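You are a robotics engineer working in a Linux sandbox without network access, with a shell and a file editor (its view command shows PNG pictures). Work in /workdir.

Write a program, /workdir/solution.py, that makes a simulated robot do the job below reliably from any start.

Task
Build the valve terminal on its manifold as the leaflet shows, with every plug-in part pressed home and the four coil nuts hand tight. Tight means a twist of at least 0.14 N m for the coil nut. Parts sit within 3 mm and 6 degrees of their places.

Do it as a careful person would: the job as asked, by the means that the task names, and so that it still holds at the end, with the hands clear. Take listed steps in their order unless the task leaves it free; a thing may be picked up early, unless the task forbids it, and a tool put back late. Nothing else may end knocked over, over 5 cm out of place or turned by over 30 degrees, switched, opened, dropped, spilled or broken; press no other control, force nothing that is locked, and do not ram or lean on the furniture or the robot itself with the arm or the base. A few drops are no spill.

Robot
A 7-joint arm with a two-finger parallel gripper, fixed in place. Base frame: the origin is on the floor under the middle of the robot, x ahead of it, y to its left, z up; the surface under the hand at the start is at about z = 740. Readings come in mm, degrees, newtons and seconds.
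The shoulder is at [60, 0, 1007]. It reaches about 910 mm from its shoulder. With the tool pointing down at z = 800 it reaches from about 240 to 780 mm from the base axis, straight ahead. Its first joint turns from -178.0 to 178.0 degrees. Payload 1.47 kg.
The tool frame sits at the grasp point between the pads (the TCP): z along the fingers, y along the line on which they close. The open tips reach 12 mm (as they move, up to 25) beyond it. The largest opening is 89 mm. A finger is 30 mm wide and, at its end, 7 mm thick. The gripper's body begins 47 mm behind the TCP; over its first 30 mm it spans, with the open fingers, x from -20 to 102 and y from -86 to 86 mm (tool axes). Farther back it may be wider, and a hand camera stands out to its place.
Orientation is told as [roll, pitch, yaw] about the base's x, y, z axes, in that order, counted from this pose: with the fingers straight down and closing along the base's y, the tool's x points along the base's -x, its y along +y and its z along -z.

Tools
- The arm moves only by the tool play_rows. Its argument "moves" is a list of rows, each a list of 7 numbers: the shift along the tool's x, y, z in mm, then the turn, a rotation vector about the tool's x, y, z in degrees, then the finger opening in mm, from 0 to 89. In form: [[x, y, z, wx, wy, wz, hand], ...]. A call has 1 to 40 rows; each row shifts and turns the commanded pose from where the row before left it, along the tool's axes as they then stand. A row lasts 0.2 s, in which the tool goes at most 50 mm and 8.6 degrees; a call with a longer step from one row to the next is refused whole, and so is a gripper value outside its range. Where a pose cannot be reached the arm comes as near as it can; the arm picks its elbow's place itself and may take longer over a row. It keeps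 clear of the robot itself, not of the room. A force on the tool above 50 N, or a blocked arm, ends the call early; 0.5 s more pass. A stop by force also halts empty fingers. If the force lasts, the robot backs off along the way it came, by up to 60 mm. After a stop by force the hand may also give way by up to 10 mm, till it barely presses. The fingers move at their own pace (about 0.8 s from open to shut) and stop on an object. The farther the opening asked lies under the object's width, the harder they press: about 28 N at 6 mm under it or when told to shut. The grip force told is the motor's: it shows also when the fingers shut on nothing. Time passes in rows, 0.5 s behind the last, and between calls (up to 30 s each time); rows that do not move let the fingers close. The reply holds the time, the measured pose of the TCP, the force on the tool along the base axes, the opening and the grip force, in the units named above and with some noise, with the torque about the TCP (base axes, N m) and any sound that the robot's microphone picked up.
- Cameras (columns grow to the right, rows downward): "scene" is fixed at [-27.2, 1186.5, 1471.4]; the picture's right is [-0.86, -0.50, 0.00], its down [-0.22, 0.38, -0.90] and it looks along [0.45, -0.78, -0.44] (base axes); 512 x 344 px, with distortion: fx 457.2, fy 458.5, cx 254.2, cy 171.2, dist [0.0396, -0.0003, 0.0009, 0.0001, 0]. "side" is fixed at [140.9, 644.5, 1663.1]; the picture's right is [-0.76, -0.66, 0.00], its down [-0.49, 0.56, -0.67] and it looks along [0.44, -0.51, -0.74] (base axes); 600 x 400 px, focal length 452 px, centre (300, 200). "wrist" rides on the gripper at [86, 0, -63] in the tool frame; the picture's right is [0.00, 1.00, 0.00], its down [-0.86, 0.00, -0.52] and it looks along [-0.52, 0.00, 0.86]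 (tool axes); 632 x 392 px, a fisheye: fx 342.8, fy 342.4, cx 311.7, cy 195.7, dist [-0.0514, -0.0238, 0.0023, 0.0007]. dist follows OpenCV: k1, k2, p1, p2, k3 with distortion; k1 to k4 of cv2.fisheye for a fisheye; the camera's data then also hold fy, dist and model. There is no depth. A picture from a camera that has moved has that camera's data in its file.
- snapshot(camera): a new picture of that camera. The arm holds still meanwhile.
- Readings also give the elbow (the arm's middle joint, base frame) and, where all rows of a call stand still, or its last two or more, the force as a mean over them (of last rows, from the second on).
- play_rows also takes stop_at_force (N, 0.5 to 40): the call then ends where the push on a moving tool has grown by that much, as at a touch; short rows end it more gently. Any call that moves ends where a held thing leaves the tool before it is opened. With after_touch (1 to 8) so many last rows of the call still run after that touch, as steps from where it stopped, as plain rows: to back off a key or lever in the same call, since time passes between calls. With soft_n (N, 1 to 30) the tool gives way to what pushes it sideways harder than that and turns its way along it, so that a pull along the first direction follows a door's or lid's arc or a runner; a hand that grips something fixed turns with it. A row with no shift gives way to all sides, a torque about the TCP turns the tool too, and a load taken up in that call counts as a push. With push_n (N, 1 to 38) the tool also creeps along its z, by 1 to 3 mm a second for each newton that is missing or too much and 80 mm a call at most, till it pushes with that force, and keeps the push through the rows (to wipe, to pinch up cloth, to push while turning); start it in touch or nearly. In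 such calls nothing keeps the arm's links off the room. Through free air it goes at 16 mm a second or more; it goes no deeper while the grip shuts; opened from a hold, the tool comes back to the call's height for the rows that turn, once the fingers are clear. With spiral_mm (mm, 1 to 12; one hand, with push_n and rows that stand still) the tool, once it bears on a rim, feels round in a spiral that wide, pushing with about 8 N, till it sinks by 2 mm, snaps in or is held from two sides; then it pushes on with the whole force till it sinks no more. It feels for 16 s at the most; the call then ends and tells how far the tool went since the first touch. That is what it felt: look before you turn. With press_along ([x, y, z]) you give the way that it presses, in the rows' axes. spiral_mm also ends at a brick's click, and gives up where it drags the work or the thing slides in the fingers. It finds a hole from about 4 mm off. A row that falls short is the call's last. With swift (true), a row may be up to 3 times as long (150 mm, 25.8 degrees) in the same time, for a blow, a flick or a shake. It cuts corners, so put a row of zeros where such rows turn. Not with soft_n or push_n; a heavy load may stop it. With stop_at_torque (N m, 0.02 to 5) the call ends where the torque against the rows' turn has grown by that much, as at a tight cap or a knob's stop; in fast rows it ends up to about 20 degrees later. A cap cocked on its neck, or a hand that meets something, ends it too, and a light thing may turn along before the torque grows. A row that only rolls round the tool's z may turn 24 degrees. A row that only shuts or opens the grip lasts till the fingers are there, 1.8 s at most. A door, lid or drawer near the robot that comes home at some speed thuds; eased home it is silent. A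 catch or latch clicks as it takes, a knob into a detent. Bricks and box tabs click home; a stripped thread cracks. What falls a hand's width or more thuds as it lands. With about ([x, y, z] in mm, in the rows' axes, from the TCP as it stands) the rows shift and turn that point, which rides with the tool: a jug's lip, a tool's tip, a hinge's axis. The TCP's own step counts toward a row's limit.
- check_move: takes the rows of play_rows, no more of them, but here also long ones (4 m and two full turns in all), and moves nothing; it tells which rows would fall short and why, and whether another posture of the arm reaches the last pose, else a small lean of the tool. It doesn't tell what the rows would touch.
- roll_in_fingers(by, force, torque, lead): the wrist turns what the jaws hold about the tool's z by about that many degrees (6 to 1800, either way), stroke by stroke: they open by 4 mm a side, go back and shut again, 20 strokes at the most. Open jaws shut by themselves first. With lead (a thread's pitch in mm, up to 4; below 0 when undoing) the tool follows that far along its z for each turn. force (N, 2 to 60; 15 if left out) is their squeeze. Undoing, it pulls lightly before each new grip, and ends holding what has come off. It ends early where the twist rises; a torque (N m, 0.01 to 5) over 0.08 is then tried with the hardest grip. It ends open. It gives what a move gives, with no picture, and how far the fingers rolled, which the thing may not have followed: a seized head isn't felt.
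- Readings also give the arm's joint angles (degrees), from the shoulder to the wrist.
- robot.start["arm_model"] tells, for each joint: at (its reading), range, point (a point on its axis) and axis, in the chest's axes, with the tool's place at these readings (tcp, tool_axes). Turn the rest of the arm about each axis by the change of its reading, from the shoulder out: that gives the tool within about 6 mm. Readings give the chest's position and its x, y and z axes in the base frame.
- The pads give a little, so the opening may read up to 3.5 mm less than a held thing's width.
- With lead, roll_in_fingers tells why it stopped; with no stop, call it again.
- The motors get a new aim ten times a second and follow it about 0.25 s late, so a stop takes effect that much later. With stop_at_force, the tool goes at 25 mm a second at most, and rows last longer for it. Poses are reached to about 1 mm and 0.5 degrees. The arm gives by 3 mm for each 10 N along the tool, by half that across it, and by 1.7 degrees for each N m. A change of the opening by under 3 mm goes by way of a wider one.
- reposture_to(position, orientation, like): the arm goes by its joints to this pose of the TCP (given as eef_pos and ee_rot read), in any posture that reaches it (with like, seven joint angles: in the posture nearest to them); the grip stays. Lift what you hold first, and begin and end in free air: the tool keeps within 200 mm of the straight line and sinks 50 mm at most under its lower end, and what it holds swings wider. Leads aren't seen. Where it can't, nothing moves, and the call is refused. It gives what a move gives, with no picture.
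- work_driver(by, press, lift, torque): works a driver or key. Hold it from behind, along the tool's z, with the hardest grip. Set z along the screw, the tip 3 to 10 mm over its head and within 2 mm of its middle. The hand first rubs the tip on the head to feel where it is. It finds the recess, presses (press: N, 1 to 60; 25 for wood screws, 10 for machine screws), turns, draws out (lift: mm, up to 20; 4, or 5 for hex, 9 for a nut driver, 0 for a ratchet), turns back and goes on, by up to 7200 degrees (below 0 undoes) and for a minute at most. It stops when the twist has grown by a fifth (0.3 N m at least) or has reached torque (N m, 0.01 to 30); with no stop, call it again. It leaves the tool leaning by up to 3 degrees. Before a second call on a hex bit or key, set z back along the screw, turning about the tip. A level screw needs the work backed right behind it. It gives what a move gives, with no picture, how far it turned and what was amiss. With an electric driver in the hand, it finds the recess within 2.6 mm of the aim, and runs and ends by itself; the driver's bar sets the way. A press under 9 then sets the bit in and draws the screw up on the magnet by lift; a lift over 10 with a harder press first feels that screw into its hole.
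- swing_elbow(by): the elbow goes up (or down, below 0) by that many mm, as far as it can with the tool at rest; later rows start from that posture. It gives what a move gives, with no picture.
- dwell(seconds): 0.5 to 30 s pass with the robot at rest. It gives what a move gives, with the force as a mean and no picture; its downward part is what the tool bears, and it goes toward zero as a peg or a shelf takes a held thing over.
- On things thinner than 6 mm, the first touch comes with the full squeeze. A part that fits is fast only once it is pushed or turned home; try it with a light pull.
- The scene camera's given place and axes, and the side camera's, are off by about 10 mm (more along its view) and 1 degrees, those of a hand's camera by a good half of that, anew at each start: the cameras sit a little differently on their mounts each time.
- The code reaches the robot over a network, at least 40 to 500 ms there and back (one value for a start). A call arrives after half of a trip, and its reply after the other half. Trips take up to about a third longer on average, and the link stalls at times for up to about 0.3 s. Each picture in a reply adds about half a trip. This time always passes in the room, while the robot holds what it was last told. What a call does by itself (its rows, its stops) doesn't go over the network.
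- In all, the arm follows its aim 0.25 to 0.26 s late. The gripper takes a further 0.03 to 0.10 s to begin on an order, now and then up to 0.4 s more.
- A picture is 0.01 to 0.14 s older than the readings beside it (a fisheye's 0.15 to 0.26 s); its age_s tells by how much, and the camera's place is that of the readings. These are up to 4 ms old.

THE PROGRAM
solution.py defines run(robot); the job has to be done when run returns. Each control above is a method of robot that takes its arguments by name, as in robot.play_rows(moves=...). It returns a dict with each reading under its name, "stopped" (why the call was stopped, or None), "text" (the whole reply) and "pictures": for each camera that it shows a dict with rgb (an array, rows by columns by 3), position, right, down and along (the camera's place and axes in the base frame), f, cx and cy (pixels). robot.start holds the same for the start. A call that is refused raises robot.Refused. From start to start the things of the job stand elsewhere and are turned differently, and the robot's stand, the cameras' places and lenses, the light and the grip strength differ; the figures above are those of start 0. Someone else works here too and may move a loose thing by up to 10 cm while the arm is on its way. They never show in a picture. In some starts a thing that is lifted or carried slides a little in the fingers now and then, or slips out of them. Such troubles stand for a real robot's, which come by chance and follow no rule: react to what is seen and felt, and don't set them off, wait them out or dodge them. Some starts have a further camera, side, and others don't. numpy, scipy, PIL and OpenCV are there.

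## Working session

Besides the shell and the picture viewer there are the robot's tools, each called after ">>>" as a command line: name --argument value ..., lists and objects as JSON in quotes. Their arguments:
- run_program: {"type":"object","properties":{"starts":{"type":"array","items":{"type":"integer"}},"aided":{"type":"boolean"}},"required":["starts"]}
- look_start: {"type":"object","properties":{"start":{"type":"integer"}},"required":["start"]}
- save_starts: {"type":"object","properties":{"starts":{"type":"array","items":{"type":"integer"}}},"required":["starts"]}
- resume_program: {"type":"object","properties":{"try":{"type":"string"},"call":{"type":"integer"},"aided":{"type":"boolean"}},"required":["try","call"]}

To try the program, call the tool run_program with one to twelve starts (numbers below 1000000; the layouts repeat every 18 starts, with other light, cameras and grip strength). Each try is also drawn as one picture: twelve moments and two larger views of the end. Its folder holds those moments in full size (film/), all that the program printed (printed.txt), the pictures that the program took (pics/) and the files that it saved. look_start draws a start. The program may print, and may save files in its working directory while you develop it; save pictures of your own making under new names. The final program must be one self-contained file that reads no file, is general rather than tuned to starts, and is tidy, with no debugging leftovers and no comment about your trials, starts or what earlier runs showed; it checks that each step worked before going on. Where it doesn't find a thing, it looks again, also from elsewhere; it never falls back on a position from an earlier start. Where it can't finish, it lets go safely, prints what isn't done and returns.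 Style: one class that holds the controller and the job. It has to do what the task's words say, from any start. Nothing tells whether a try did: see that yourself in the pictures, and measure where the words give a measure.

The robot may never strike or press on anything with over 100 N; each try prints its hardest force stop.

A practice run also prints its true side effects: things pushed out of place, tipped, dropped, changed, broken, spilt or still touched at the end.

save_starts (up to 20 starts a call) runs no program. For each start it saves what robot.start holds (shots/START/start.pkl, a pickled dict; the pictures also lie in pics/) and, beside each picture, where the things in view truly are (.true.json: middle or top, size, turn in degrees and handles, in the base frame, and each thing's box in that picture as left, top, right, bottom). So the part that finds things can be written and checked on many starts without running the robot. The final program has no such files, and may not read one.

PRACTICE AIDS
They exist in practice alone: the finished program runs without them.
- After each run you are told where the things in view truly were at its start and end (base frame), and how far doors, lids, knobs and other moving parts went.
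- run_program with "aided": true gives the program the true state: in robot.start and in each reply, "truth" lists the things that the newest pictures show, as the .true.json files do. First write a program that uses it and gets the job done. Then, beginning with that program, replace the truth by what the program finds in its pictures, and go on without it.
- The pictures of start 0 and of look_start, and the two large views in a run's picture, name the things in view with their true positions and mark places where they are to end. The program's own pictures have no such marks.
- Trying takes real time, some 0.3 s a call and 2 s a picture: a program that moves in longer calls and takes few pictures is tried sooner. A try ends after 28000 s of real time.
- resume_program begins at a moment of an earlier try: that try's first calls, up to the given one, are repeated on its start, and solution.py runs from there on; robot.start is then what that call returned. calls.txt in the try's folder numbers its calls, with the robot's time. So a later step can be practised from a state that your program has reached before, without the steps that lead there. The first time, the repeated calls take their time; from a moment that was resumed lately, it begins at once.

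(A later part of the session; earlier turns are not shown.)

```bash
cd /workdir; cat plan.py
```

```text
# ---------------------------------------------------------------- reach and room for the hand

SHOULDER = np.array([60.0, 0, 1007])
FULL_STRETCH = 642  # from the shoulder to the wrist


def wrist_of(tools):
    along = tools[..., :3, 2]
    flange = tools[..., :3, 3] - 247 * along
    return flange + 76 * unit(np.cross(np.cross(along, SHOULDER - flange), along))


def stretch(tools):
    return norm(wrist_of(tools) - SHOULDER, axis=-1)


def bearing(place):
    return np.degrees(np.arctan2(place[1], place[0] - SHOULDER[0]))


def to_polar(tool, near=180):
    """Bearing, radius, height, tilt (two values) and twist; the last joint stands at about 180 less the twist."""
    place = tool[:3, 3]
    axes = turn(-bearing(place) * UP) @ tool[:3, :3] @ DOWN
    tilt = turn_between(UP, axes[:, 2])
    twist = turn_of(turn(-tilt) @ axes)[2]
    return np.array([bearing(place), norm((place - SHOULDER)[:2]), place[2], *tilt[:2], near + (twist - near + 180) % 360 - 180])


def from_polar(around, radius, height, tilt_x, tilt_y, twist):
    outward = turn(around * UP)
    return pose_of(outward @ turn((tilt_x, tilt_y, 0)) @ turn(twist * UP) @ DOWN, outward @ (radius, 0, height) + SHOULDER * AHEAD)


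def upright_tool(place, twist):
    return pose_of(turn((bearing(place) + twist) * UP) @ DOWN, place)


def home_pose(around):
    return from_polar(around, 380, 1070, 0, 0, 30)


def box_points(x0, x1, y0, y1, z0, z1, step):
    points = grid(*[np.linspace(a, b, int(np.ceil(abs(b - a) / step)) + 1) for a, b in ((x0, x1), (y0, y1), (z0, z1))])
    return points[((points == points.min(0)) | (points == points.max(0))).any(1)]


@functools.lru_cache(None)
def hand_points(width, opening):
    """Points on all that the fingers sweep between two openings, and on the rest of the hand."""
    fingers, body = [], [(20, 102, -25, 25, -90, -47), (-42, 42, -58, 58, -170, -85), (-70, -42, -28, 28, -150, -85),
                         (42, 75, -10, 10, -150, -90), (-45, 45, -45, 45, -290, -170)]
    for side in (-1, 1):
        for near, far, thick in FINGER_STEPS:
            (fingers if far < 40 else body).append((-15, 15, side * (width / 2 + 1.5), side * (opening / 2 + thick),
                                                    tip_depth(opening) - far, max(tip_depth(width), tip_depth(opening)) - near))
        body.append((-20, 20, 0, side * (opening / 2 + 42), -85, -47))
    return np.vstack([box_points(*box, 4.5) for box in fingers]), np.vstack([box_points(*box, 15) for box in body])


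def body_gap(terrain, tools, width, opening, margin=8):
    """The room under the gripper's body, the wrist and the forearm."""
    wrists = wrist_of(tools)
    forearm = wrists[:, None] + unit(SHOULDER - wrists)[:, None] * np.array([0, 60, 120, 180])[:, None]
    return np.minimum(gap_under(terrain, apply(tools, hand_points(width, opening)[1]), margin), gap_under(terrain, forearm, 45) - 55)


def tightness(terrain, tools, width, opening):
    """A cost for each tool pose: 0 with room to spare, inf where the hand does not fit."""
    fingers, room = apply(tools, hand_points(width, opening)[0]), body_gap(terrain, tools, width, opening)
    near, mid, far = (gap_under(terrain, fingers, margin) for margin in (1, 3, 5))
    cost = 0.2 * (4 - near).clip(0) + 1.2 * (mid < 1.2) + 0.3 * (far < 1.2) + 0.05 * (15 - room).clip(0)
    return np.where((near > 1.2) & (room > 2), cost, np.inf)


def strain(tools):
    """A cost for each tool pose: it grows near the ends of the arm's and the wrist's ranges, and is inf beyond them."""
    places, along = tools[:, :3, 3], tools[:, :3, 2]
    outward = unit((places - SHOULDER) * (1, 1, 0))
    reach = np.maximum(stretch(tools), stretch(shifted(tools, 100 * UP)))
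    camera_side = turn(turn_between(along, -UP)) @ tools[:, :3, :1]
    cost = (0.02 * (reach - 615).clip(0) + 0.02 * (300 - reach).clip(0) + 0.025 * (angle(camera_side[..., 0], outward) - 150).clip(0)
            + (angle(along, -UP) / 55) ** 2 + (-(along * outward).sum(1)).clip(0))
    return np.where((reach < FULL_STRETCH) & (angle(along, -UP) < 68), cost, np.inf)


def headroom(terrain, tools, opening, load=np.zeros((0, 3))):
    """How far the hand may sink and still travel safely, also over parts not yet seen and with a load that slides."""
    points = np.concatenate([apply(tools, hand_points(opening, opening)[0][::3]), apply(tools, load) - 22 * UP], 1)
    gaps = gap_under(terrain, points, 20) - 24, body_gap(terrain, tools, opening, opening, 20) - 15, points[..., 2].min(1) - terrain.bench - 68
    return np.min(gaps, 0)


def routes(terrain, start, twist, goal, opening, load):
    """Ways straight up, round the robot clear of everything, and straight down; the best one first."""
    first, last = to_polar(start, twist), to_polar(goal)
    change = last - first
    steps = max(norm(change[:3] * (first[1] / 57, 1, 1)) / 40, (abs(change[0] + change[5]) + norm(change[3:5])) / 7.5)
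    shares, ways = np.linspace(0, 1, min(int(steps) + 2, 34)), []
    for inward in (0, 60, 120, 200) if steps > 3 else (0,):
        polar = first + shares[:, None] * change
        polar[:, 1] -= inward * np.sin(np.pi * shares)
        poses = np.array([from_polar(*values) for values in polar])
        safe = np.pad(polar[:, 2] - headroom(terrain, poses, opening, load), 1, "edge")
        safe = np.max([safe[:-2], safe[1:-1], safe[2:]], 0)
        poses[:, 2, 3] = polar[:, 2].clip(np.minimum(np.maximum.accumulate(safe), np.maximum.accumulate(safe[::-1])[::-1]))
        ways.append((safe.max() + inward / 3 + 50 * (stretch(poses).max() - FULL_STRETCH).clip(0), [start, poses[0], *poses, poses[-1], goal]))
    return [poses for _, poses in sorted(ways, key=lambda way: way[0])]


def rows_along(poses, shift_limit=48, turn_limit=8.4):
    """Rows that lead through the poses; a repeated pose makes a row that stands still."""
    rows = []
    for step in inv(np.array(poses[:-1])) @ np.array(poses[1:]):
        shift, twist = step[:3, 3], turn_of(step)
        count = int(max(norm(shift) / shift_limit, norm(twist) / turn_limit)) + 1
        rows += [np.r_[shift @ turn(twist * i / count), twist] / count for i in range(count)]
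    return rows


def viewpoint(terrain, eye, target, twist):
    """The tool's pose that looks at the target from the eye, or from as near to it as the arm gets."""
    for _ in range(60):
        axes = (upright_tool(eye, twist) @ CAMERA)[:3, :3]
        tool = pose_of(turn(turn_between(axes[:, 2], target - eye)) @ axes, eye) @ inv(CAMERA)
        inward = unit((SHOULDER - eye) * (1, 1, 0))
        if norm((tool[:3, 3] - SHOULDER)[:2]) < 260 or stretch(tool) < 250:
            eye = eye - 12 * inward
        elif stretch(tool) > 615:
            eye = eye + 12 * inward
        elif headroom(terrain, tool[None], 89)[0] < 0:
            eye = eye + 8 * (inward + UP)
        else:
            break
    return tool


# ---------------------------------------------------------------- grasps

SPARE_OPENINGS = ((18, 0), (10, 0.3), (5, 1.2))  # how much wider than the part the fingers open, and the cost
RELEASE = 8  # how much the fingers open to let go
REGRASP = 3.5  # the cost of having to set a part down and take it anew


def awkwardness(shape, tilts):
    """The cost of leaving a part so tilted; one that would topple is laid down, and can be built in from there."""
    return np.where(tilts < 5, 30, tilts / 10 - 4) if shape.topples else tilts / 10


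def outlook(shape, holds, width):
    """For each hold, the cost of the best way to set the part down."""
    hand = np.vstack(hand_points(width, width + RELEASE))
    hand, costs = hand[ConvexHull(hand).vertices], []
    for up in np.r_[shape.rests, shape.rests * (-1, 1, 1)]:
        own_up = up @ holds[:, :3, :3]
        drop = (shape.corners @ up).min() + 2.5 - holds[:, :3, 3] @ up - (own_up @ hand.T).min(1)
        tilt = angle(own_up, -UP)
        cost = awkwardness(shape, angle(up, UP)) + (tilt / 55) ** 2 + 6 * abs(own_up[:, 1]) + drop.clip(0) / 2
        costs.append(np.where((tilt < 62) & (drop < 7), cost, 30))
    return np.min(costs, 0)


@functools.lru_cache(None)
def holds_of(kind):
    """The ways to hold a part: the tool's poses in the part's frame, the grips they belong to and their costs."""
    shape, holds = PARTS[kind], []
    for grip, (closing, centre, width, most_lean) in enumerate(shape.grips):
        across = (shape.skin - centre) @ closing
        faces = [shape.skin[(abs(side * across - width / 2) < 0.9) & (side * shape.normals @ closing > 0.8)] for side in (-1, 1)]
        pitch, aside, depth = grid(np.arange(0, 360, 7.5), (0, -3, 3, -6, 6, -9, 9, -12, 12, -20, 20), (12, 9, 6, 3.5, 1.5, 0, -2, -4, -7, -12)).T
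        axes = turn(pitch[:, None] * closing) @ np.c_[np.cross(closing, -UP), closing, -UP]
        tools = pose_of(axes, centre - axes[..., 0] * aside[:, None] - axes[..., 2] * (tip_depth(width) - depth)[:, None])
        back, shares, middles = np.float32(inv(tools)), [], []
        for face in faces:
            own = apply(back, np.float32(face))
            on_pad = (abs(own[..., 0]) < 14) & (abs(own[..., 2] - tip_depth(width) + 19) < 18.5)
            shares.append(on_pad.sum(1) / on_pad.sum(1).max())
            middles.append(on_pad @ face / on_pad.sum(1).clip(1)[:, None])
        share, lever = np.minimum(*shares), norm(((middles[0] + middles[1]) / 2 - centre)[:, :2], axis=1)
        wider, lean = apply(back, np.float32(shape.skin[abs(across) > width / 2 + 1][::2])), angle(axes[..., 2], -UP)
        in_the_way = ((abs(wider[..., 0]) < 17) & (wider[..., 2] < tip_depth(width) + 2) & (abs(wider[..., 1]) < width / 2 + 18)).any(1)
        cost = 1.5 * (1 - share) ** 2 + 0.04 * lever + 0.02 * abs(aside) + 0.015 * abs(depth - 8) + 0.5 * grip
        good = (share > 0.25) & ~in_the_way & (apply(back, np.float32(shape.corners))[..., 2].min(1) > -40)
        for roll in (0,) if shape.round else (0, 180):
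            rolled = tools[good] @ pose_of(turn(roll * UP))
            later = np.where(lean[good] > most_lean, REGRASP + outlook(shape, rolled, width), lean[good] / 30)
            holds.append((rolled, np.full(good.sum(), grip), cost[good] + later))
    return [np.concatenate(column) for column in zip(*holds)]


def spins(shape, poses):
    """All poses that look the same as the given ones."""
    turns = pose_of(turn(np.arange(0, 360 if shape.round else 1, 15)[:, None] * UP))
    return (poses[..., None, :, :] @ turns).reshape(-1, 4, 4)


def placing(terrain, grasp, goal):
    """The cost of building a part in with this grasp (inf: it needs another) and the tool's pose for it."""
    tools = spins(grasp.part.shape, goal) @ grasp.hold
    if angle(grasp.hold[:3, 2], -UP) > grasp.most_lean:
        return np.inf, tools[0]
    if grasp.part.kind == "nut":  # it is let go high on its thread, after a turn from one end of the wrist's range
        return 0, min(tools, key=lambda tool: abs(to_polar(tool)[5] - 340))
    costs = tightness(terrain, tools, grasp.width, grasp.width + RELEASE) + strain(tools) + 0.1 * (1 - tools[:, 0, 0])
    return costs.min(), tools[costs.argmin()]


def grasps_of(part, terrain, goal, skew=0):
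    """Grasps with room for the hand; with a skew, the closing fingers turn the part by that angle."""
    shape, (holds, grips, costs) = part.shape, holds_of(part.kind)
    tools = (spins(shape, nudged(shape, part.pose, (0, 0, 0, 0, 0, skew)))[:, None] @ holds).reshape(-1, 4, 4)
    index = np.flatnonzero((abs(tools[:, 2, 1]) < 0.6) & (tools[:, 2, 2] < -0.37))
    tools, index = tools[index], index % len(holds)
    costs = costs[index] + strain(tools) + 3 * abs(tools[:, 2, 1]) + abs(skew) / 10
    order, grasps, at_goal = np.argsort(costs)[:np.isfinite(costs).sum()], [], {}
    for start in range(0, len(order), 150):
        batch = order[start:start + 150]
        if len(grasps) >= 60 and costs[batch[0]] > min(grasp.cost for grasp in grasps):
            break
        for grip in np.unique(grips[index[batch]]):
            some, (_, _, width, most_lean) = batch[grips[index[batch]] == grip], shape.grips[grip]
            span = round(2 * abs(apply(inv(tools[some[0]]) @ part.pose, shape.corners)[:, 1]).max()) if skew else width
            openings = [min(span + spare, 89) for spare, _ in SPARE_OPENINGS]
            some = some[np.isfinite(tightness(terrain, tools[some], width, openings[-1])) & (span < 85)]
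            extra = np.array([tightness(terrain, tools[some], width, opening) for opening in openings]).T + np.array(SPARE_OPENINGS)[:, 1]
            for i, more in zip(some, extra):
                grasp = SimpleNamespace(part=part, tool=tools[i], hold=holds[index[i]], width=width, span=span, most_lean=most_lean,
                                        opening=openings[more.argmin()], cost=costs[i] + more.min())
                if goal is not None and index[i] not in at_goal and angle(grasp.hold[:3, 2], -UP) <= most_lean:
                    at_goal[index[i]] = min(placing(terrain, grasp, goal)[0], REGRASP)
                grasp.cost += at_goal.get(index[i], 0)
                grasps.append(grasp)
    return grasps


def open_spots(terrain, manifold, near):
    """Bare places on the bench in easy reach, those with the most room round them first."""
    room = cv2.distanceTransform(np.uint8(terrain.layers[0] == 0), cv2.DIST_L2, 3)
    spots = apply(manifold, grid(np.arange(-200, 180, 20), np.arange(-460, 461, 20), [0]))
    radius = norm((spots - SHOULDER)[:, :2], axis=1)
    worth = room[cells_of(spots)].clip(0, 90) - (abs(radius - 480) - 90).clip(0) - 0.05 * norm(spots - near, axis=1)
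    return spots[np.argsort(-worth)]


def parking(terrain, grasp, spot):
    """The cost of setting a held part down at the spot, upright or else with its top toward the robot, and its pose there."""
    shape = grasp.part.shape
    poses = spins(shape, resting(shape, lying_axes(shape), spot))
    tools, tops = poses @ grasp.hold, poses[:, :3, 2]
    costs = strain(tools) + 6 * abs(tools[:, 2, 1]) + awkwardness(shape, angle(tops, UP)) + tops @ unit((spot - SHOULDER) * (1, 1, 0))
    best = np.argsort(costs)[:80]
    costs = costs[best] + np.min([tightness(terrain, shifted(tools[best], drop * UP), grasp.width, grasp.width + RELEASE) + drop / 2
                                  for drop in (1, 4, 8)], 0)
    return costs.min(), poses[best[costs.argmin()]]


def dragging(terrain, part):
    """The tool's pose with the closed finger tips on top of a part, and the freest way to slide it."""
    skin = apply(part.pose, part.shape.skin)
    ways = turn(np.arange(0, 360, 15)[:, None] * UP) @ AHEAD
    paths = skin[::3] + ways[:, None, None] * np.arange(3, 56, 4)[:, None, None]
    snags = (height_at(terrain, paths) - paths[..., 2]).clip(0).mean((1, 2))
    way = ways[np.argmin(snags + 0.02 * (height_at(terrain, paths[:, -1], 20) - terrain.bench).mean(1))]
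    tries = grid(np.arange(-9, 10, 3), np.arange(-9, 10, 3), np.arange(60, 301, 15))
    top = np.r_[middle_of(part)[:2], skin[:, 2].max() + tip_depth(0)]
    tools = np.array([upright_tool(top + (x, y, 0), twist) for x, y, twist in tries])
    costs = sum(tightness(terrain, shifted(tools, along * way - 3 * UP), 0, 0) for along in (0, 25, 50)) + strain(tools) + norm(tries[:, :2], axis=1) / 4
    if not np.isfinite(costs.min()):
        raise RuntimeError("the hand does not get at it")
    return tools[costs.argmin()], way
```

```bash
cd /workdir/runs; ls -d 016*; for s in 14 15 16; do echo "== $s"; grep -n "too soon" 016_start$s/log.txt | head -2; n=$(grep -n "too soon" 016_start$s/log.txt | head -1 | cut -d: -f1); sed -n "$((n-9)),$((n+1))p" 016_start$s/log.txt | cut -c1-260; done; grep -c "go_home" 016_start*/log.txt; grep -c "< comes_off" 016_start*/log.txt
```

```text
016_start11
016_start13
016_start14
016_start15
016_start16
016_start2
016_start3
016_start4
016_start6
016_start7
016_start8
016_start9
== 14
179: 154    257    !! bring_over RuntimeError('it touched something too soon')
180: 154    257   !! build_in RuntimeError('it touched something too soon')
 146    242   > bring_over 
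 148    250    . {'moves': 30} [570.2, 176.6, 858.5] [-0.1, -0.2, -0.3] F [0.27, 0.18, -1.1] J -23 28 47 -143 Tz 0.0 w 21.8 27.5  
 148    250    > look_in_hand 
 149    250     picture 35
 149    250    < look_in_hand badly False met 0.50 moved [-1.3  0.   2. ] pitch 7.1 new ERR [ 2.1 -0.5  2.9] yaw -0.3 tilt 7/2 old ERR [ 0.8 -0.5  4.9] yaw -0.3 tilt 0/2 cpu 0.1
 151    252    . {'moves': 7} [567.5, 176.1, 858.7] [-0.3, -7.0, -0.3] F [0.32, -0.08, -1.05] J -24 23 47 -140 Tz 0.0 w 21.8 28.0  
 152    255    . {'moves': 2, 'stop_at_force': 3} [568.5, 176.3, 826.0] [-0.2, -7.3, -0.3] F [0.3, 0.2, -1.1] J -21 27 44 -137 Tz -0.01 w 21.8 28.0  
 153    256    . {'moves': 2, 'stop_at_force': 3} [567.2, 176.0, 821.2] [-0.2, -7.3, 0.2] F [0.5, 0.7, -0.6] J -21 27 43 -137 Tz -0.02 w 21.8 28.2 STOP stopped in row 2: the force on the tool changed by as much as was asked; the commanded pos {'stopped in row 
 154    257    . {'moves': 2} [566.9, 176.3, 867.0] [-0.2, -7.4, 0.2] F [0.1, 0.3, -1.1] J -25 22 48 -142 Tz 0.01 w 21.8 27.8  
 154    257    !! bring_over RuntimeError('it touched something too soon')
 154    257   !! build_in RuntimeError('it touched something too soon')
== 15
479: 367    645    !! bring_over RuntimeError('it touched something too soon')
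480: 367    645   !! build_in RuntimeError('it touched something too soon')
 360    630    . {'moves': 40} [600.0, 2.4, 893.2] [0.3, -0.1, -124.8] F [-1.1, 0.2, -1.6] J 42 24 -47 -69 Tz 0.02 w 21.9 25.8  
 361    637    . {'moves': 33} [550.5, 176.9, 897.3] [-0.2, -0.1, -0.2] F [-0.08, 0.14, -0.53] J 40 15 -22 -164 Tz -0.02 w 21.7 25.6  
 361    637    > look_in_hand 
 362    637     picture 58
 362    637    < look_in_hand badly False met 0.66 moved [-0.1  0.   0. ] pitch 0.2 new ERR [-0.2 -0.2 -0. ] yaw 0.0 tilt 0/0 old ERR [-0.3 -0.2  0. ] yaw 0.0 tilt 0/0 cpu 0.1
 364    640    . {'moves': 7} [550.9, 177.1, 897.5] [-0.2, -0.1, -0.2] F [0.18, -0.09, -0.12] J 40 15 -21 -164 Tz 0.04 w 21.7 26.0  
 365    642    . {'moves': 2, 'stop_at_force': 3} [550.9, 177.2, 865.7] [-0.2, -0.2, -0.2] F [0.1, 0.6, -0.1] J 42 18 -23 -166 Tz -0.04 w 21.7 26.1  
 366    644    . {'moves': 2, 'stop_at_force': 3} [548.4, 175.8, 858.8] [-0.2, -0.1, -0.2] F [0.2, -0.9, 0.0] J 41 18 -23 -166 Tz 0.04 w 21.7 25.6 STOP stopped in row 2: the force on the tool changed by as much as was asked; the commanded pos {'stopped in row 
 367    645    . {'moves': 2} [551.2, 174.0, 903.1] [-0.2, -0.1, -0.2] F [-0.5, 0.2, -0.9] J 41 14 -23 -165 Tz 0.0 w 21.7 26.0  {'heard': 'pop'}
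 367    645    !! bring_over RuntimeError('it touched something too soon')
 367    645   !! build_in RuntimeError('it touched something too soon')
== 16
770: 614   1047    !! bring_over RuntimeError('it touched something too soon')
771: 614   1047   !! build_in RuntimeError('it touched something too soon')
 607   1040    . {'moves': 12} [538.6, -5.1, 898.0] [0.3, 0.4, -15.0] F [-0.3, 0.19, -0.53] J 0 6 0 -166 Tz 0.01 w 22.1 24.6  
 607   1040    > look_in_hand 
 608   1040     picture 73
 608   1040    < look_in_hand badly False met 0.61 moved [0.  0.  0.2] pitch 0.2 new ERR [-0.8  0.5 -0.1] yaw 0.0 tilt 0/0 old ERR [-0.7  0.4  0.1] yaw 0.0 tilt 0/0 cpu 0.1
 610   1042    . {'moves': 7} [538.1, -5.7, 898.6] [0.3, 0.4, -15.1] F [0.17, -0.09, -0.39] J 0 6 0 -166 Tz -0.02 w 22.1 25.1  
 611   1044    . {'moves': 2, 'stop_at_force': 3} [537.8, -7.0, 866.3] [0.3, 0.5, -15.1] F [-0.1, -0.3, 0.1] J -1 9 0 -166 Tz -0.03 w 22.1 24.7  
 612   1045    . {'moves': 2, 'stop_at_force': 3} [540.2, -5.7, 859.1] [-0.2, 0.2, -15.1] F [-1.4, -2.5, -2.3] J 0 10 0 -165 Tz -0.02 w 21.7 25.0  
 613   1046    . {'moves': 2, 'stop_at_force': 3} [540.5, -5.2, 859.9] [0.1, -0.1, -14.6] F [0.3, -0.2, 1.1] J 0 10 0 -166 Tz -0.06 w 21.7 25.0 STOP stopped in row 2: the force on the tool changed by as much as was asked; the commanded pos {'heard': 'pop', 'st
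 614   1047    . {'moves': 2} [539.3, -5.9, 904.4] [0.0, 0.0, -14.7] F [0.0, -0.4, -1.6] J -1 6 0 -166 Tz -0.03 w 21.7 24.7  
 614   1047    !! bring_over RuntimeError('it touched something too soon')
 614   1047   !! build_in RuntimeError('it touched something too soon')
016_start11/log.txt:0
016_start13/log.txt:0
016_start14/log.txt:2
016_start15/log.txt:5
016_start16/log.txt:2
016_start2/log.txt:2
016_start3/log.txt:0
016_start4/log.txt:0
016_start6/log.txt:0
016_start7/log.txt:0
016_start8/log.txt:0
016_start9/log.txt:0
016_start11/log.txt:0
016_start13/log.txt:1
016_start14/log.txt:0
016_start15/log.txt:0
016_start16/log.txt:0
016_start2/log.txt:0
016_start3/log.txt:0
016_start4/log.txt:0
016_start6/log.txt:0
016_start7/log.txt:0
016_start8/log.txt:0
016_start9/log.txt:0
```

```bash
cd /workdir/runs; for s in 4 6 7 8 11 13 9 2 3; do grep -A3 "> start_nut" 016_start$s/log.txt | grep -v "^--" | awk '/start_nut/{printf "\n"} /\. /{match($0,/\[[0-9.-]+, [0-9.-]+, [0-9.]+\]/); s=substr($0,RSTART,RLENGTH); split(s,a,","); printf "%s ", a[3]; match($0,/F \[[^]]*\]/); printf "%s | ", substr($0,RSTART,RLENGTH); if ($0 ~ /pop/) printf "POP "}' ; done | head -60
```

```text
 859.4] F [-1.48, 1.23, 1.98] |  857.9] F [-0.54, 1.0, 2.79] | POP  857.1] F [-0.36, 0.02, 0.73] | 
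 857.7] F [0.68, 0.16, 1.41] |  856.5] F [2.79, 0.54, 2.78] | POP  854.9] F [0.68, 0.36, 0.25] | 
 859.3] F [-1.08, 0.52, 1.85] |  858.1] F [-0.2, -0.16, 1.82] |  857.2] F [-0.07, 0.11, 0.08] | 
 858.8] F [-1.04, 0.77, 1.68] |  857.3] F [-0.08, 0.39, 2.41] | POP  855.9] F [-0.13, -0.18, 0.31] | 
 858.8] F [-2.31, -0.96, 1.59] |  857.7] F [-1.92, -0.95, 2.72] | POP  856.7] F [-0.37, -0.12, 0.47] | 
 859.7] F [0.11, 0.67, 1.94] |  858.5] F [0.36, 0.66, 2.56] | POP  857.4] F [-0.08, -0.23, 0.34] | 
 860.4] F [-0.69, 0.24, 1.85] |  859.2] F [-1.19, 0.51, 2.88] |  858.2] F [-0.36, 0.22, 0.64] | 
 859.3] F [-0.72, 0.14, 1.64] |  858.2] F [1.25, -0.02, 2.47] | POP  857.1] F [0.22, 0.28, 0.58] | 
 857.9] F [-1.5, -1.05, 1.54] | POP  857.2] F [-1.17, -0.56, 2.5] |  857.1] F [-0.39, -0.12, 0.15] | 
 859.2] F [-0.95, -0.39, 2.11] |  858.0] F [-0.47, -0.33, 2.77] | POP  857.0] F [-0.42, 0.16, 0.44] | 
 862.2] F [-1.0, -0.63, 1.97] |  861.0] F [-0.76, 0.28, 2.83] | POP  860.2] F [-0.14, 0.01, 0.49] | 
 857.1] F [-0.7, -0.14, 1.82] |  855.9] F [-0.32, 0.08, 2.87] | POP  854.7] F [-0.15, 0.23, 0.63] | 
 858.6] F [-1.37, -2.43, 1.75] | POP  857.3] F [-0.23, -1.38, 2.27] |  856.1] F [-0.21, -0.3, 0.53] | 
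 859.3] F [-0.95, -0.37, 1.44] | POP  858.1] F [-0.03, -0.24, 2.79] |  857.0] F [-0.03, 0.07, -0.02] | 
 859.6] F [-0.51, -0.02, 2.18] |  858.2] F [1.18, -1.78, 2.72] |  857.4] F [0.32, 0.0, 0.3] | 
 860.4] F [-0.67, 0.14, 1.78] |  859.1] F [-0.39, -1.45, 3.97] | POP  859.1] F [0.27, 0.02, 0.34] | 
 859.2] F [-0.79, -0.29, 1.91] |  857.9] F [-0.03, 0.33, 2.13] | POP  856.9] F [-0.32, -0.05, 0.46] | 
 859.7] F [-0.51, -0.82, 1.86] |  858.2] F [0.26, -0.36, 3.05] | POP  857.3] F [0.11, -0.04, 0.57] | 
 859.6] F [-1.38, 0.3, 1.85] |  858.4] F [-0.57, 0.37, 2.87] |  857.2] F [0.3, 0.26, 0.41] | 
 859.7] F [-0.63, 0.78, 2.02] |  858.6] F [0.65, 0.99, 2.48] | POP  857.4] F [0.11, 0.13, 0.69] | 
 859.4] F [-0.51, -0.39, 2.12] |  858.4] F [-0.59, 0.54, 2.73] | POP  856.5] F [-0.22, 0.03, 0.48] | 
 859.5] F [0.37, 0.55, 1.58] |  858.5] F [0.02, 0.95, 3.26] | POP  857.4] F [0.45, -0.13, 0.65] | 
 858.3] F [-0.71, -0.21, 1.81] |  858.1] F [0.32, -0.08, 2.66] | POP 
 860.6] F [-1.17, -0.01, 1.99] |  859.5] F [0.19, -0.39, 2.8] |  858.6] F [0.0, -0.28, 0.65] | 
 859.5] F [0.51, -2.5, 1.94] |  858.4] F [0.85, -1.54, 2.8] | POP  856.6] F [0.07, -0.43, 0.52] | 
 858.7] F [-3.03, 0.32, 2.12] | POP  857.7] F [-0.39, 0.86, 2.68] |  856.5] F [0.03, 0.4, 0.81] | 
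 862.4] F [-2.23, -0.14, 2.44] |  861.1] F [1.23, -0.94, 2.72] |  860.3] F [0.53, -0.17, 0.58] | 
 858.6] F [-1.3, -0.06, 1.85] |  857.5] F [-1.32, -0.1, 3.05] | POP  856.5] F [-0.1, -0.02, 0.66] | 
 859.6] F [-0.73, -0.19, 1.77] |  858.2] F [-0.29, 0.4, 2.56] |  857.7] F [0.0, 0.23, 0.75] | 
 858.7] F [-1.72, 0.74, 1.6] |  857.2] F [-0.2, 0.71, 2.77] | POP  856.5] F [0.08, 0.06, 0.46] | 
 859.1] F [-1.39, 0.11, 1.46] |  857.9] F [-1.41, -0.34, 2.84] | POP  857.4] F [0.02, -0.09, 0.4] | 
 858.6] F [-1.67, -0.33, 2.51] |  857.3] F [-0.8, 0.16, 2.72] | POP  856.2] F [-0.12, -0.08, 0.42] | 
 859.3] F [-1.05, -0.19, 1.49] |  858.2] F [-0.82, 0.62, 3.25] |  857.4] F [-0.51, 0.01, 1.33] | 
 860.7] F [-1.12, 0.24, 2.01] |  859.4] F [-0.87, -0.71, 2.68] | POP  858.9] F [0.0, -0.14, 0.88] | 
 862.0] F [-0.88, -0.12, 2.42] |  860.7] F [-1.01, -0.01, 2.89] | POP  859.8] F [-0.16, 0.14, 0.52] | 
 857.7] F [-1.32, 0.41, 1.94] | POP  856.6] F [-1.31, -0.48, 2.79] |  855.6] F [-0.46, -0.23, 0.5] | 
```

```bash
cd /workdir/runs; for s in 14; do grep -E "< (confirm|look_in_hand|inspect|survey|look_round|reachable|tighten|comes_off)|!! build_in|====|> (park|drag|recover|go_home|review)" 016_start$s/log.txt | cut -c1-230 | head -90; done
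```

```text
  72     98   < survey 17 missing {}  cpu 13.7
  72     98  > build_in bus module ========
  73     98    < reachable_grasp bus module [-25. 246.  30.] cost 0.2 lean 0 tilt 0 twist 64 w 34/52 hold [ 0.   0.  37.4] cpu 0.1
  75    121    < confirm True met 0.90 rate 47 moved [-0.2  0.  -0. ] ERR [0.4 0.6 0.2] yaw 0.4 tilt 0/0 cpu 0.1
  84    137    < look_in_hand badly False met 0.65 moved [-1.   0.   4.4] pitch 2.9 new ERR [-1.3  0.5 -0. ] yaw -0.2 tilt 3/0 old ERR [-0.3  0.5  4.4] yaw -0.2 tilt 0/0 cpu 0.1
  97    160   < inspect 0.4 [ 79.4  45.4 100.    0.4  -0.2] ERR [ 0.1 -0.1  0.2] yaw -0.0 tilt 0/0 cpu 0.2
  97    160  > build_in blanking plate ========
  98    160    < reachable_grasp blanking plate [119. 383.  14.] cost 3.3 lean 15 tilt 15 twist 197 w 22/40 hold [-26.3   0.   32.8] cpu 0.1
 100    166    < confirm True met 0.98 rate 50 moved [-0.2 -0.2 -0. ] ERR [-0.3 -0.2  0.2] yaw -0.1 tilt 0/0 cpu 0.1
 107    180    < look_in_hand badly False met 0.81 moved [-0.7  0.1  2.8] pitch -3.7 new ERR [-0.3 -0.2 -0.5] yaw -0.1 tilt 4/5 old ERR [-0.4 -0.1  2.4] yaw -0.1 tilt 0/5 cpu 0.1
 107    180   > park 
 111    185    < look_in_hand badly False met 0.91 moved [ 0.   0.  -0.1] pitch -0.4 new ERR [ 0.   0.8 -0.4] yaw -0.0 tilt 1/1 old ERR [ 0.   0.8 -0.5] yaw -0.1 tilt 0/1 cpu 0.1
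 116    195  > build_in blanking plate ========
 117    195    < reachable_grasp blanking plate [-160.   60.   10.] cost 0.5 lean 0 tilt 0 twist 98 w 22/40 hold [ 0.   0.  30.9] cpu 0.1
 119    198    < confirm True met 1.00 rate 40 moved [0.3 0.2 0. ] ERR [-0.6  0.1  0.2] yaw -0.2 tilt 0/0 cpu 0.1
 126    211    < look_in_hand badly False met 0.94 moved [0.  0.1 0. ] pitch 0.0 new ERR [-0.5 -0.1  0.5] yaw 0.5 tilt 0/0 old ERR [-0.5 -0.1  0.5] yaw 0.5 tilt 0/0 cpu 0.1
 138    228   < inspect 0.4 [ 93.   52.7 100.    0.4  -0.2] ERR [ 0.1 -0.1  0.2] yaw -0.0 tilt 0/0 cpu 0.2
 138    228  > build_in blue valve ========
 139    228    < reachable_grasp blue valve [81. 67. 28.] cost 3.4 lean 0 tilt 0 twist 180 w 22/40 hold [-14.    0.   36.4] cpu 0.1
 141    233    < confirm True met 0.69 rate 46 moved [-0.5 -0.  -0. ] ERR [-0.3 -0.2 -0.4] yaw 0.3 tilt 0/0 cpu 0.1
 149    250    < look_in_hand badly False met 0.50 moved [-1.3  0.   2. ] pitch 7.1 new ERR [ 2.1 -0.5  2.9] yaw -0.3 tilt 7/2 old ERR [ 0.8 -0.5  4.9] yaw -0.3 tilt 0/2 cpu 0.1
 154    257   !! build_in RuntimeError('it touched something too soon')
 154    257  > build_in blue valve ========
 154    257   > park 
 158    262    < look_in_hand badly True met 0.48 moved [-0.3  0.   0.1] pitch -0.4 new ERR [ 0.7 -1.   2.4] yaw 0.2 tilt 1/5 old ERR [ 0.5 -0.8  2.4] yaw 0.2 tilt 0/5 cpu 0.1
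 177    293    < look_round 15 missing {}  cpu 0.9
 177    293  > recover 
 177    293   > review 
 180    298    < inspect 0.3 [ 82.4  44.6 100.    0.3  -0. ] ERR [ 0.1 -0.1  0.2] yaw -0.0 tilt 0/0 cpu 0.2
 192    316   < inspect inf [  3.7 -35.5 100.    6.   -2.5] ERR [-150.9  -24.1   33.6] yaw 106.0 tilt 0/0 cpu 1.0
 204    335   < look_round 15 missing {}  cpu 0.8
 204    335  > build_in blue valve ========
 205    335    < reachable_grasp blue valve [-161.  101.   28.] cost 0.8 lean 0 tilt 0 twist 183 w 64/82 hold [ 0.   0.  25.9] cpu 0.1
 207    343    < confirm True met 0.72 rate 50 moved [ 0.  -0.2 -0. ] ERR [ 0.1 -0.  -0.4] yaw 0.1 tilt 0/0 cpu 0.1
 214    356    < look_in_hand badly False met 0.75 moved [-0.3  0.1  0.1] pitch -0.2 new ERR [ 0.1 -0.3 -0. ] yaw -0.2 tilt 1/0 old ERR [0.  0.  0.1] yaw -0.1 tilt 0/0 cpu 0.2
 229    376   < inspect 0.2 [ 76.3  52.8 100.    0.2   0.2] ERR [ 0.1 -0.1 -0.4] yaw -0.0 tilt 0/0 cpu 0.2
 229    376  > build_in green valve ========
 230    376    < reachable_grasp green valve [-196.  301.   28.] cost 0.8 lean 0 tilt 0 twist 156 w 64/82 hold [ 0.   0.  25.9] cpu 0.1
 232    381    < confirm True met 0.74 rate 53 moved [-0.3 -0.4 -0. ] ERR [-0.2 -0.3 -0.4] yaw 0.2 tilt 0/0 cpu 0.1
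 239    396    < look_in_hand badly False met 0.79 moved [-0.2  0.   0.2] pitch 0.0 new ERR [-0.5  0.6 -0.6] yaw 0.3 tilt 0/0 old ERR [-0.4  0.5 -0.5] yaw 0.3 tilt 0/0 cpu 0.1
 254    416   < inspect -0.1 [ 77.3  50.9 100.   -0.1  -0.4] ERR [ 0.1 -0.1 -0.4] yaw -0.0 tilt 0/0 cpu 0.2
 254    416  > build_in yellow valve ========
 255    416    < reachable_grasp yellow valve [151. 117.  28.] cost 0.9 lean 0 tilt 0 twist 57 w 22/40 hold [ 1.   0.  30.9] cpu 0.1
 257    420    < confirm True met 0.81 rate 45 moved [0.2 0.2 0. ] ERR [ 0.3  0.7 -0.4] yaw 0.1 tilt 0/0 cpu 0.1
 265    435    < look_in_hand badly False met 0.61 moved [-0.1  0.1  0. ] pitch -0.6 new ERR [-0.7  0.1 -0.8] yaw -0.1 tilt 1/0 old ERR [-0.7  0.2 -0.8] yaw -0.0 tilt 0/0 cpu 0.1
 278    453   < inspect 0.4 [ 77.2  33.3 100.    0.4   0.3] ERR [ 0.  -0.1 -0.4] yaw -0.0 tilt 0/0 cpu 0.2
 278    453  > build_in red valve ========
 279    453    < reachable_grasp red valve [-131.  378.   28.] cost 0.8 lean 0 tilt 0 twist 245 w 64/82 hold [ 0.   0.  25.9] cpu 0.1
 281    460    < confirm True met 0.65 rate 53 moved [ 0.2 -0.1 -0. ] ERR [-0.3 -0.  -0.4] yaw 0.0 tilt 0/0 cpu 0.1
 288    474    < look_in_hand badly False met 0.82 moved [-0.2  0.2  0.1] pitch -0.1 new ERR [ 0.1 -0.7 -0.7] yaw 0.0 tilt 0/0 old ERR [-0.1 -0.5 -0.6] yaw 0.0 tilt 0/0 cpu 0.1
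 300    491   < inspect 0.7 [ 70.8  48.1 100.    0.7  -0.1] ERR [-0.  -0.1 -0.4] yaw -0.0 tilt 0/0 cpu 0.2
 300    491  > build_in coil ========
 301    491    < reachable_grasp coil [ -28. -437.   17.] cost 0.6 lean 0 tilt 0 twist 228 w 24/42 hold [ 0.   0.  38.9] cpu 0.1
 303    497    < confirm True met 0.87 rate 49 moved [-0.  -0.1 -0. ] ERR [ 0.3 -0.4  0.3] yaw -0.4 tilt 0/0 cpu 0.1
 310    511    < look_in_hand badly False met 0.66 moved [-0.1  0.   0.3] pitch 0.1 new ERR [-0.4 -0.3 -0.6] yaw 0.1 tilt 0/0 old ERR [-0.2 -0.3 -0.3] yaw 0.1 tilt 0/0 cpu 0.1
 323    539   < inspect 0.7 [71.7 48.9 91.1  0.7 -0.8] ERR [0.6 0.9 0.1] yaw -0.0 tilt 0/0 cpu 0.2
 323    539  > build_in coil ========
 324    539    < reachable_grasp coil [  23. -320.   17.] cost 0.6 lean 0 tilt 0 twist 259 w 24/42 hold [ 0.   0.  38.9] cpu 0.1
 326    544    < confirm True met 0.85 rate 51 moved [-0.1 -0.1 -0. ] ERR [0.4 0.3 0.3] yaw -0.1 tilt 0/0 cpu 0.1
 334    559    < look_in_hand badly False met 0.71 moved [-0.2 -0.   0.2] pitch -0.2 new ERR [-0.2  0.5  0.2] yaw 0.4 tilt 0/0 old ERR [-0.   0.5  0.4] yaw 0.4 tilt 0/0 cpu 0.1
 349    588   < inspect -0.1 [82.8 48.1 91.1 -0.1 -0.2] ERR [-0.4  0.9  0.1] yaw -0.0 tilt 0/0 cpu 0.2
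 349    588  > build_in coil ========
 350    588    < reachable_grasp coil [137. -77.  13.] cost 0.6 lean 0 tilt 0 twist 286 w 24/42 hold [ 0.   0.  38.9] cpu 0.1
 352    595    < confirm True met 0.88 rate 53 moved [ 0.4 -0.4 -0. ] ERR [-0.3 -0.3  0.3] yaw 0.3 tilt 0/0 cpu 0.1
 360    610    < look_in_hand badly False met 0.59 moved [-0.1  0.   0.2] pitch 0.4 new ERR [-0.1 -0.1  0.4] yaw 0.1 tilt 1/0 old ERR [-0.  -0.1  0.6] yaw 0.1 tilt 0/0 cpu 0.1
 378    645   < inspect 0.9 [82.8 45.5 91.1  0.9  0.1] ERR [ 0.6 -0.1  0.1] yaw -0.0 tilt 0/0 cpu 0.2
 378    645  > build_in coil ========
 379    645    < reachable_grasp coil [ 188. -363.   13.] cost 5.1 lean 30 tilt 30 twist 233 w 24/34 hold [ 4.2  0.  33.3] cpu 0.1
 381    650    < confirm True met 0.86 rate 49 moved [ 0.5 -0.1 -0. ] ERR [ 0.3 -0.6  0.3] yaw -0.1 tilt 0/0 cpu 0.1
 389    663   > park 
 393    668    < look_in_hand badly False met 0.67 moved [-0.1  0.   0.2] pitch -0.1 new ERR [0.4 0.1 0.1] yaw 0.0 tilt 0/0 old ERR [0.4 0.1 0.3] yaw -0.0 tilt 0/0 cpu 0.1
 401    681  > build_in coil ========
 402    681    < reachable_grasp coil [-160. -300.   13.] cost 0.6 lean 0 tilt 0 twist 70 w 24/42 hold [ 0.   0.  38.9] cpu 0.1
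 404    690    < confirm True met 0.88 rate 49 moved [ 0.2 -0.3 -0. ] ERR [ 0.2 -0.4  0.2] yaw 1.0 tilt 0/0 cpu 0.1
 413    707    < look_in_hand badly False met 0.59 moved [-0.4  0.   0.1] pitch 0.4 new ERR [-0.2 -0.  -0.2] yaw 0.7 tilt 0/0 old ERR [ 0.2  0.  -0.1] yaw 0.7 tilt 0/0 cpu 0.1
 432    743   < inspect 0.5 [79.3 43.  90.3  0.5  1.2] ERR [ 0.5 -0.1  0.1] yaw -0.0 tilt 0/0 cpu 0.2
 432    743  > build_in nut ========
 433    743    < reachable_grasp nut [  90. -133.    6.] cost 0.3 lean 0 tilt 0 twist 201 w 22/40 hold [ 0.   0.  29.4] cpu 0.1
 435    748    < confirm True met 0.86 rate 51 moved [ 0.3 -0.1 -0. ] ERR [ 0.4 -0.2  0.3] yaw 0.0 tilt 0/0 cpu 0.1
 443    764    < look_in_hand badly False met 0.47 moved [-0.2  0.   0. ] pitch 0.6 new ERR [ 0.2 -0.4 -0. ] yaw 0.0 tilt 1/0 old ERR [-0.  -0.4 -0. ] yaw 0.0 tilt 0/0 cpu 0.1
 493    876   < tighten None coil ERR [0.6 0.9 0.1] yaw -0.0 tilt 0/0 nut ERR [ 0.1 -0.1  0.1] yaw 0.0 tilt 0/0 cpu 0.1
 506    895   < inspect -0.1 [ 84.7  38.1 100.   -0.1  -0.1] ERR [ 0.1 -0.1  0.1] yaw 0.0 tilt 0/0 cpu 0.2
 506    895  > build_in nut ========
 507    895    < reachable_grasp nut [  65. -420.   10.] cost 0.3 lean 0 tilt 0 twist 310 w 22/40 hold [ 0.   0.  29.4] cpu 0.1
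 509    901    < confirm True met 0.90 rate 51 moved [ 0.3  0.2 -0. ] ERR [-0.1 -0.1  0.3] yaw 0.0 tilt 0/0 cpu 0.1
 517    917    < look_in_hand badly False met 0.69 moved [-0.1  0.  -0.1] pitch 0.1 new ERR [0.  0.1 0.3] yaw 0.0 tilt 0/0 old ERR [-0.1  0.1  0.3] yaw 0.0 tilt 0/0 cpu 0.1
 522    924   !! build_in RuntimeError('it touched something too soon')
 522    924  > build_in nut ========
 522    924   > park 
 526    934    < look_in_hand badly True met 0.80 moved [ 0.1 -0.   0.4] pitch 0.0 new ERR [-0.  -0.8  1.3] yaw 0.0 tilt 0/1 old ERR [-0.1 -0.7  1.6] yaw 0.0 tilt 0/1 cpu 0.1
```

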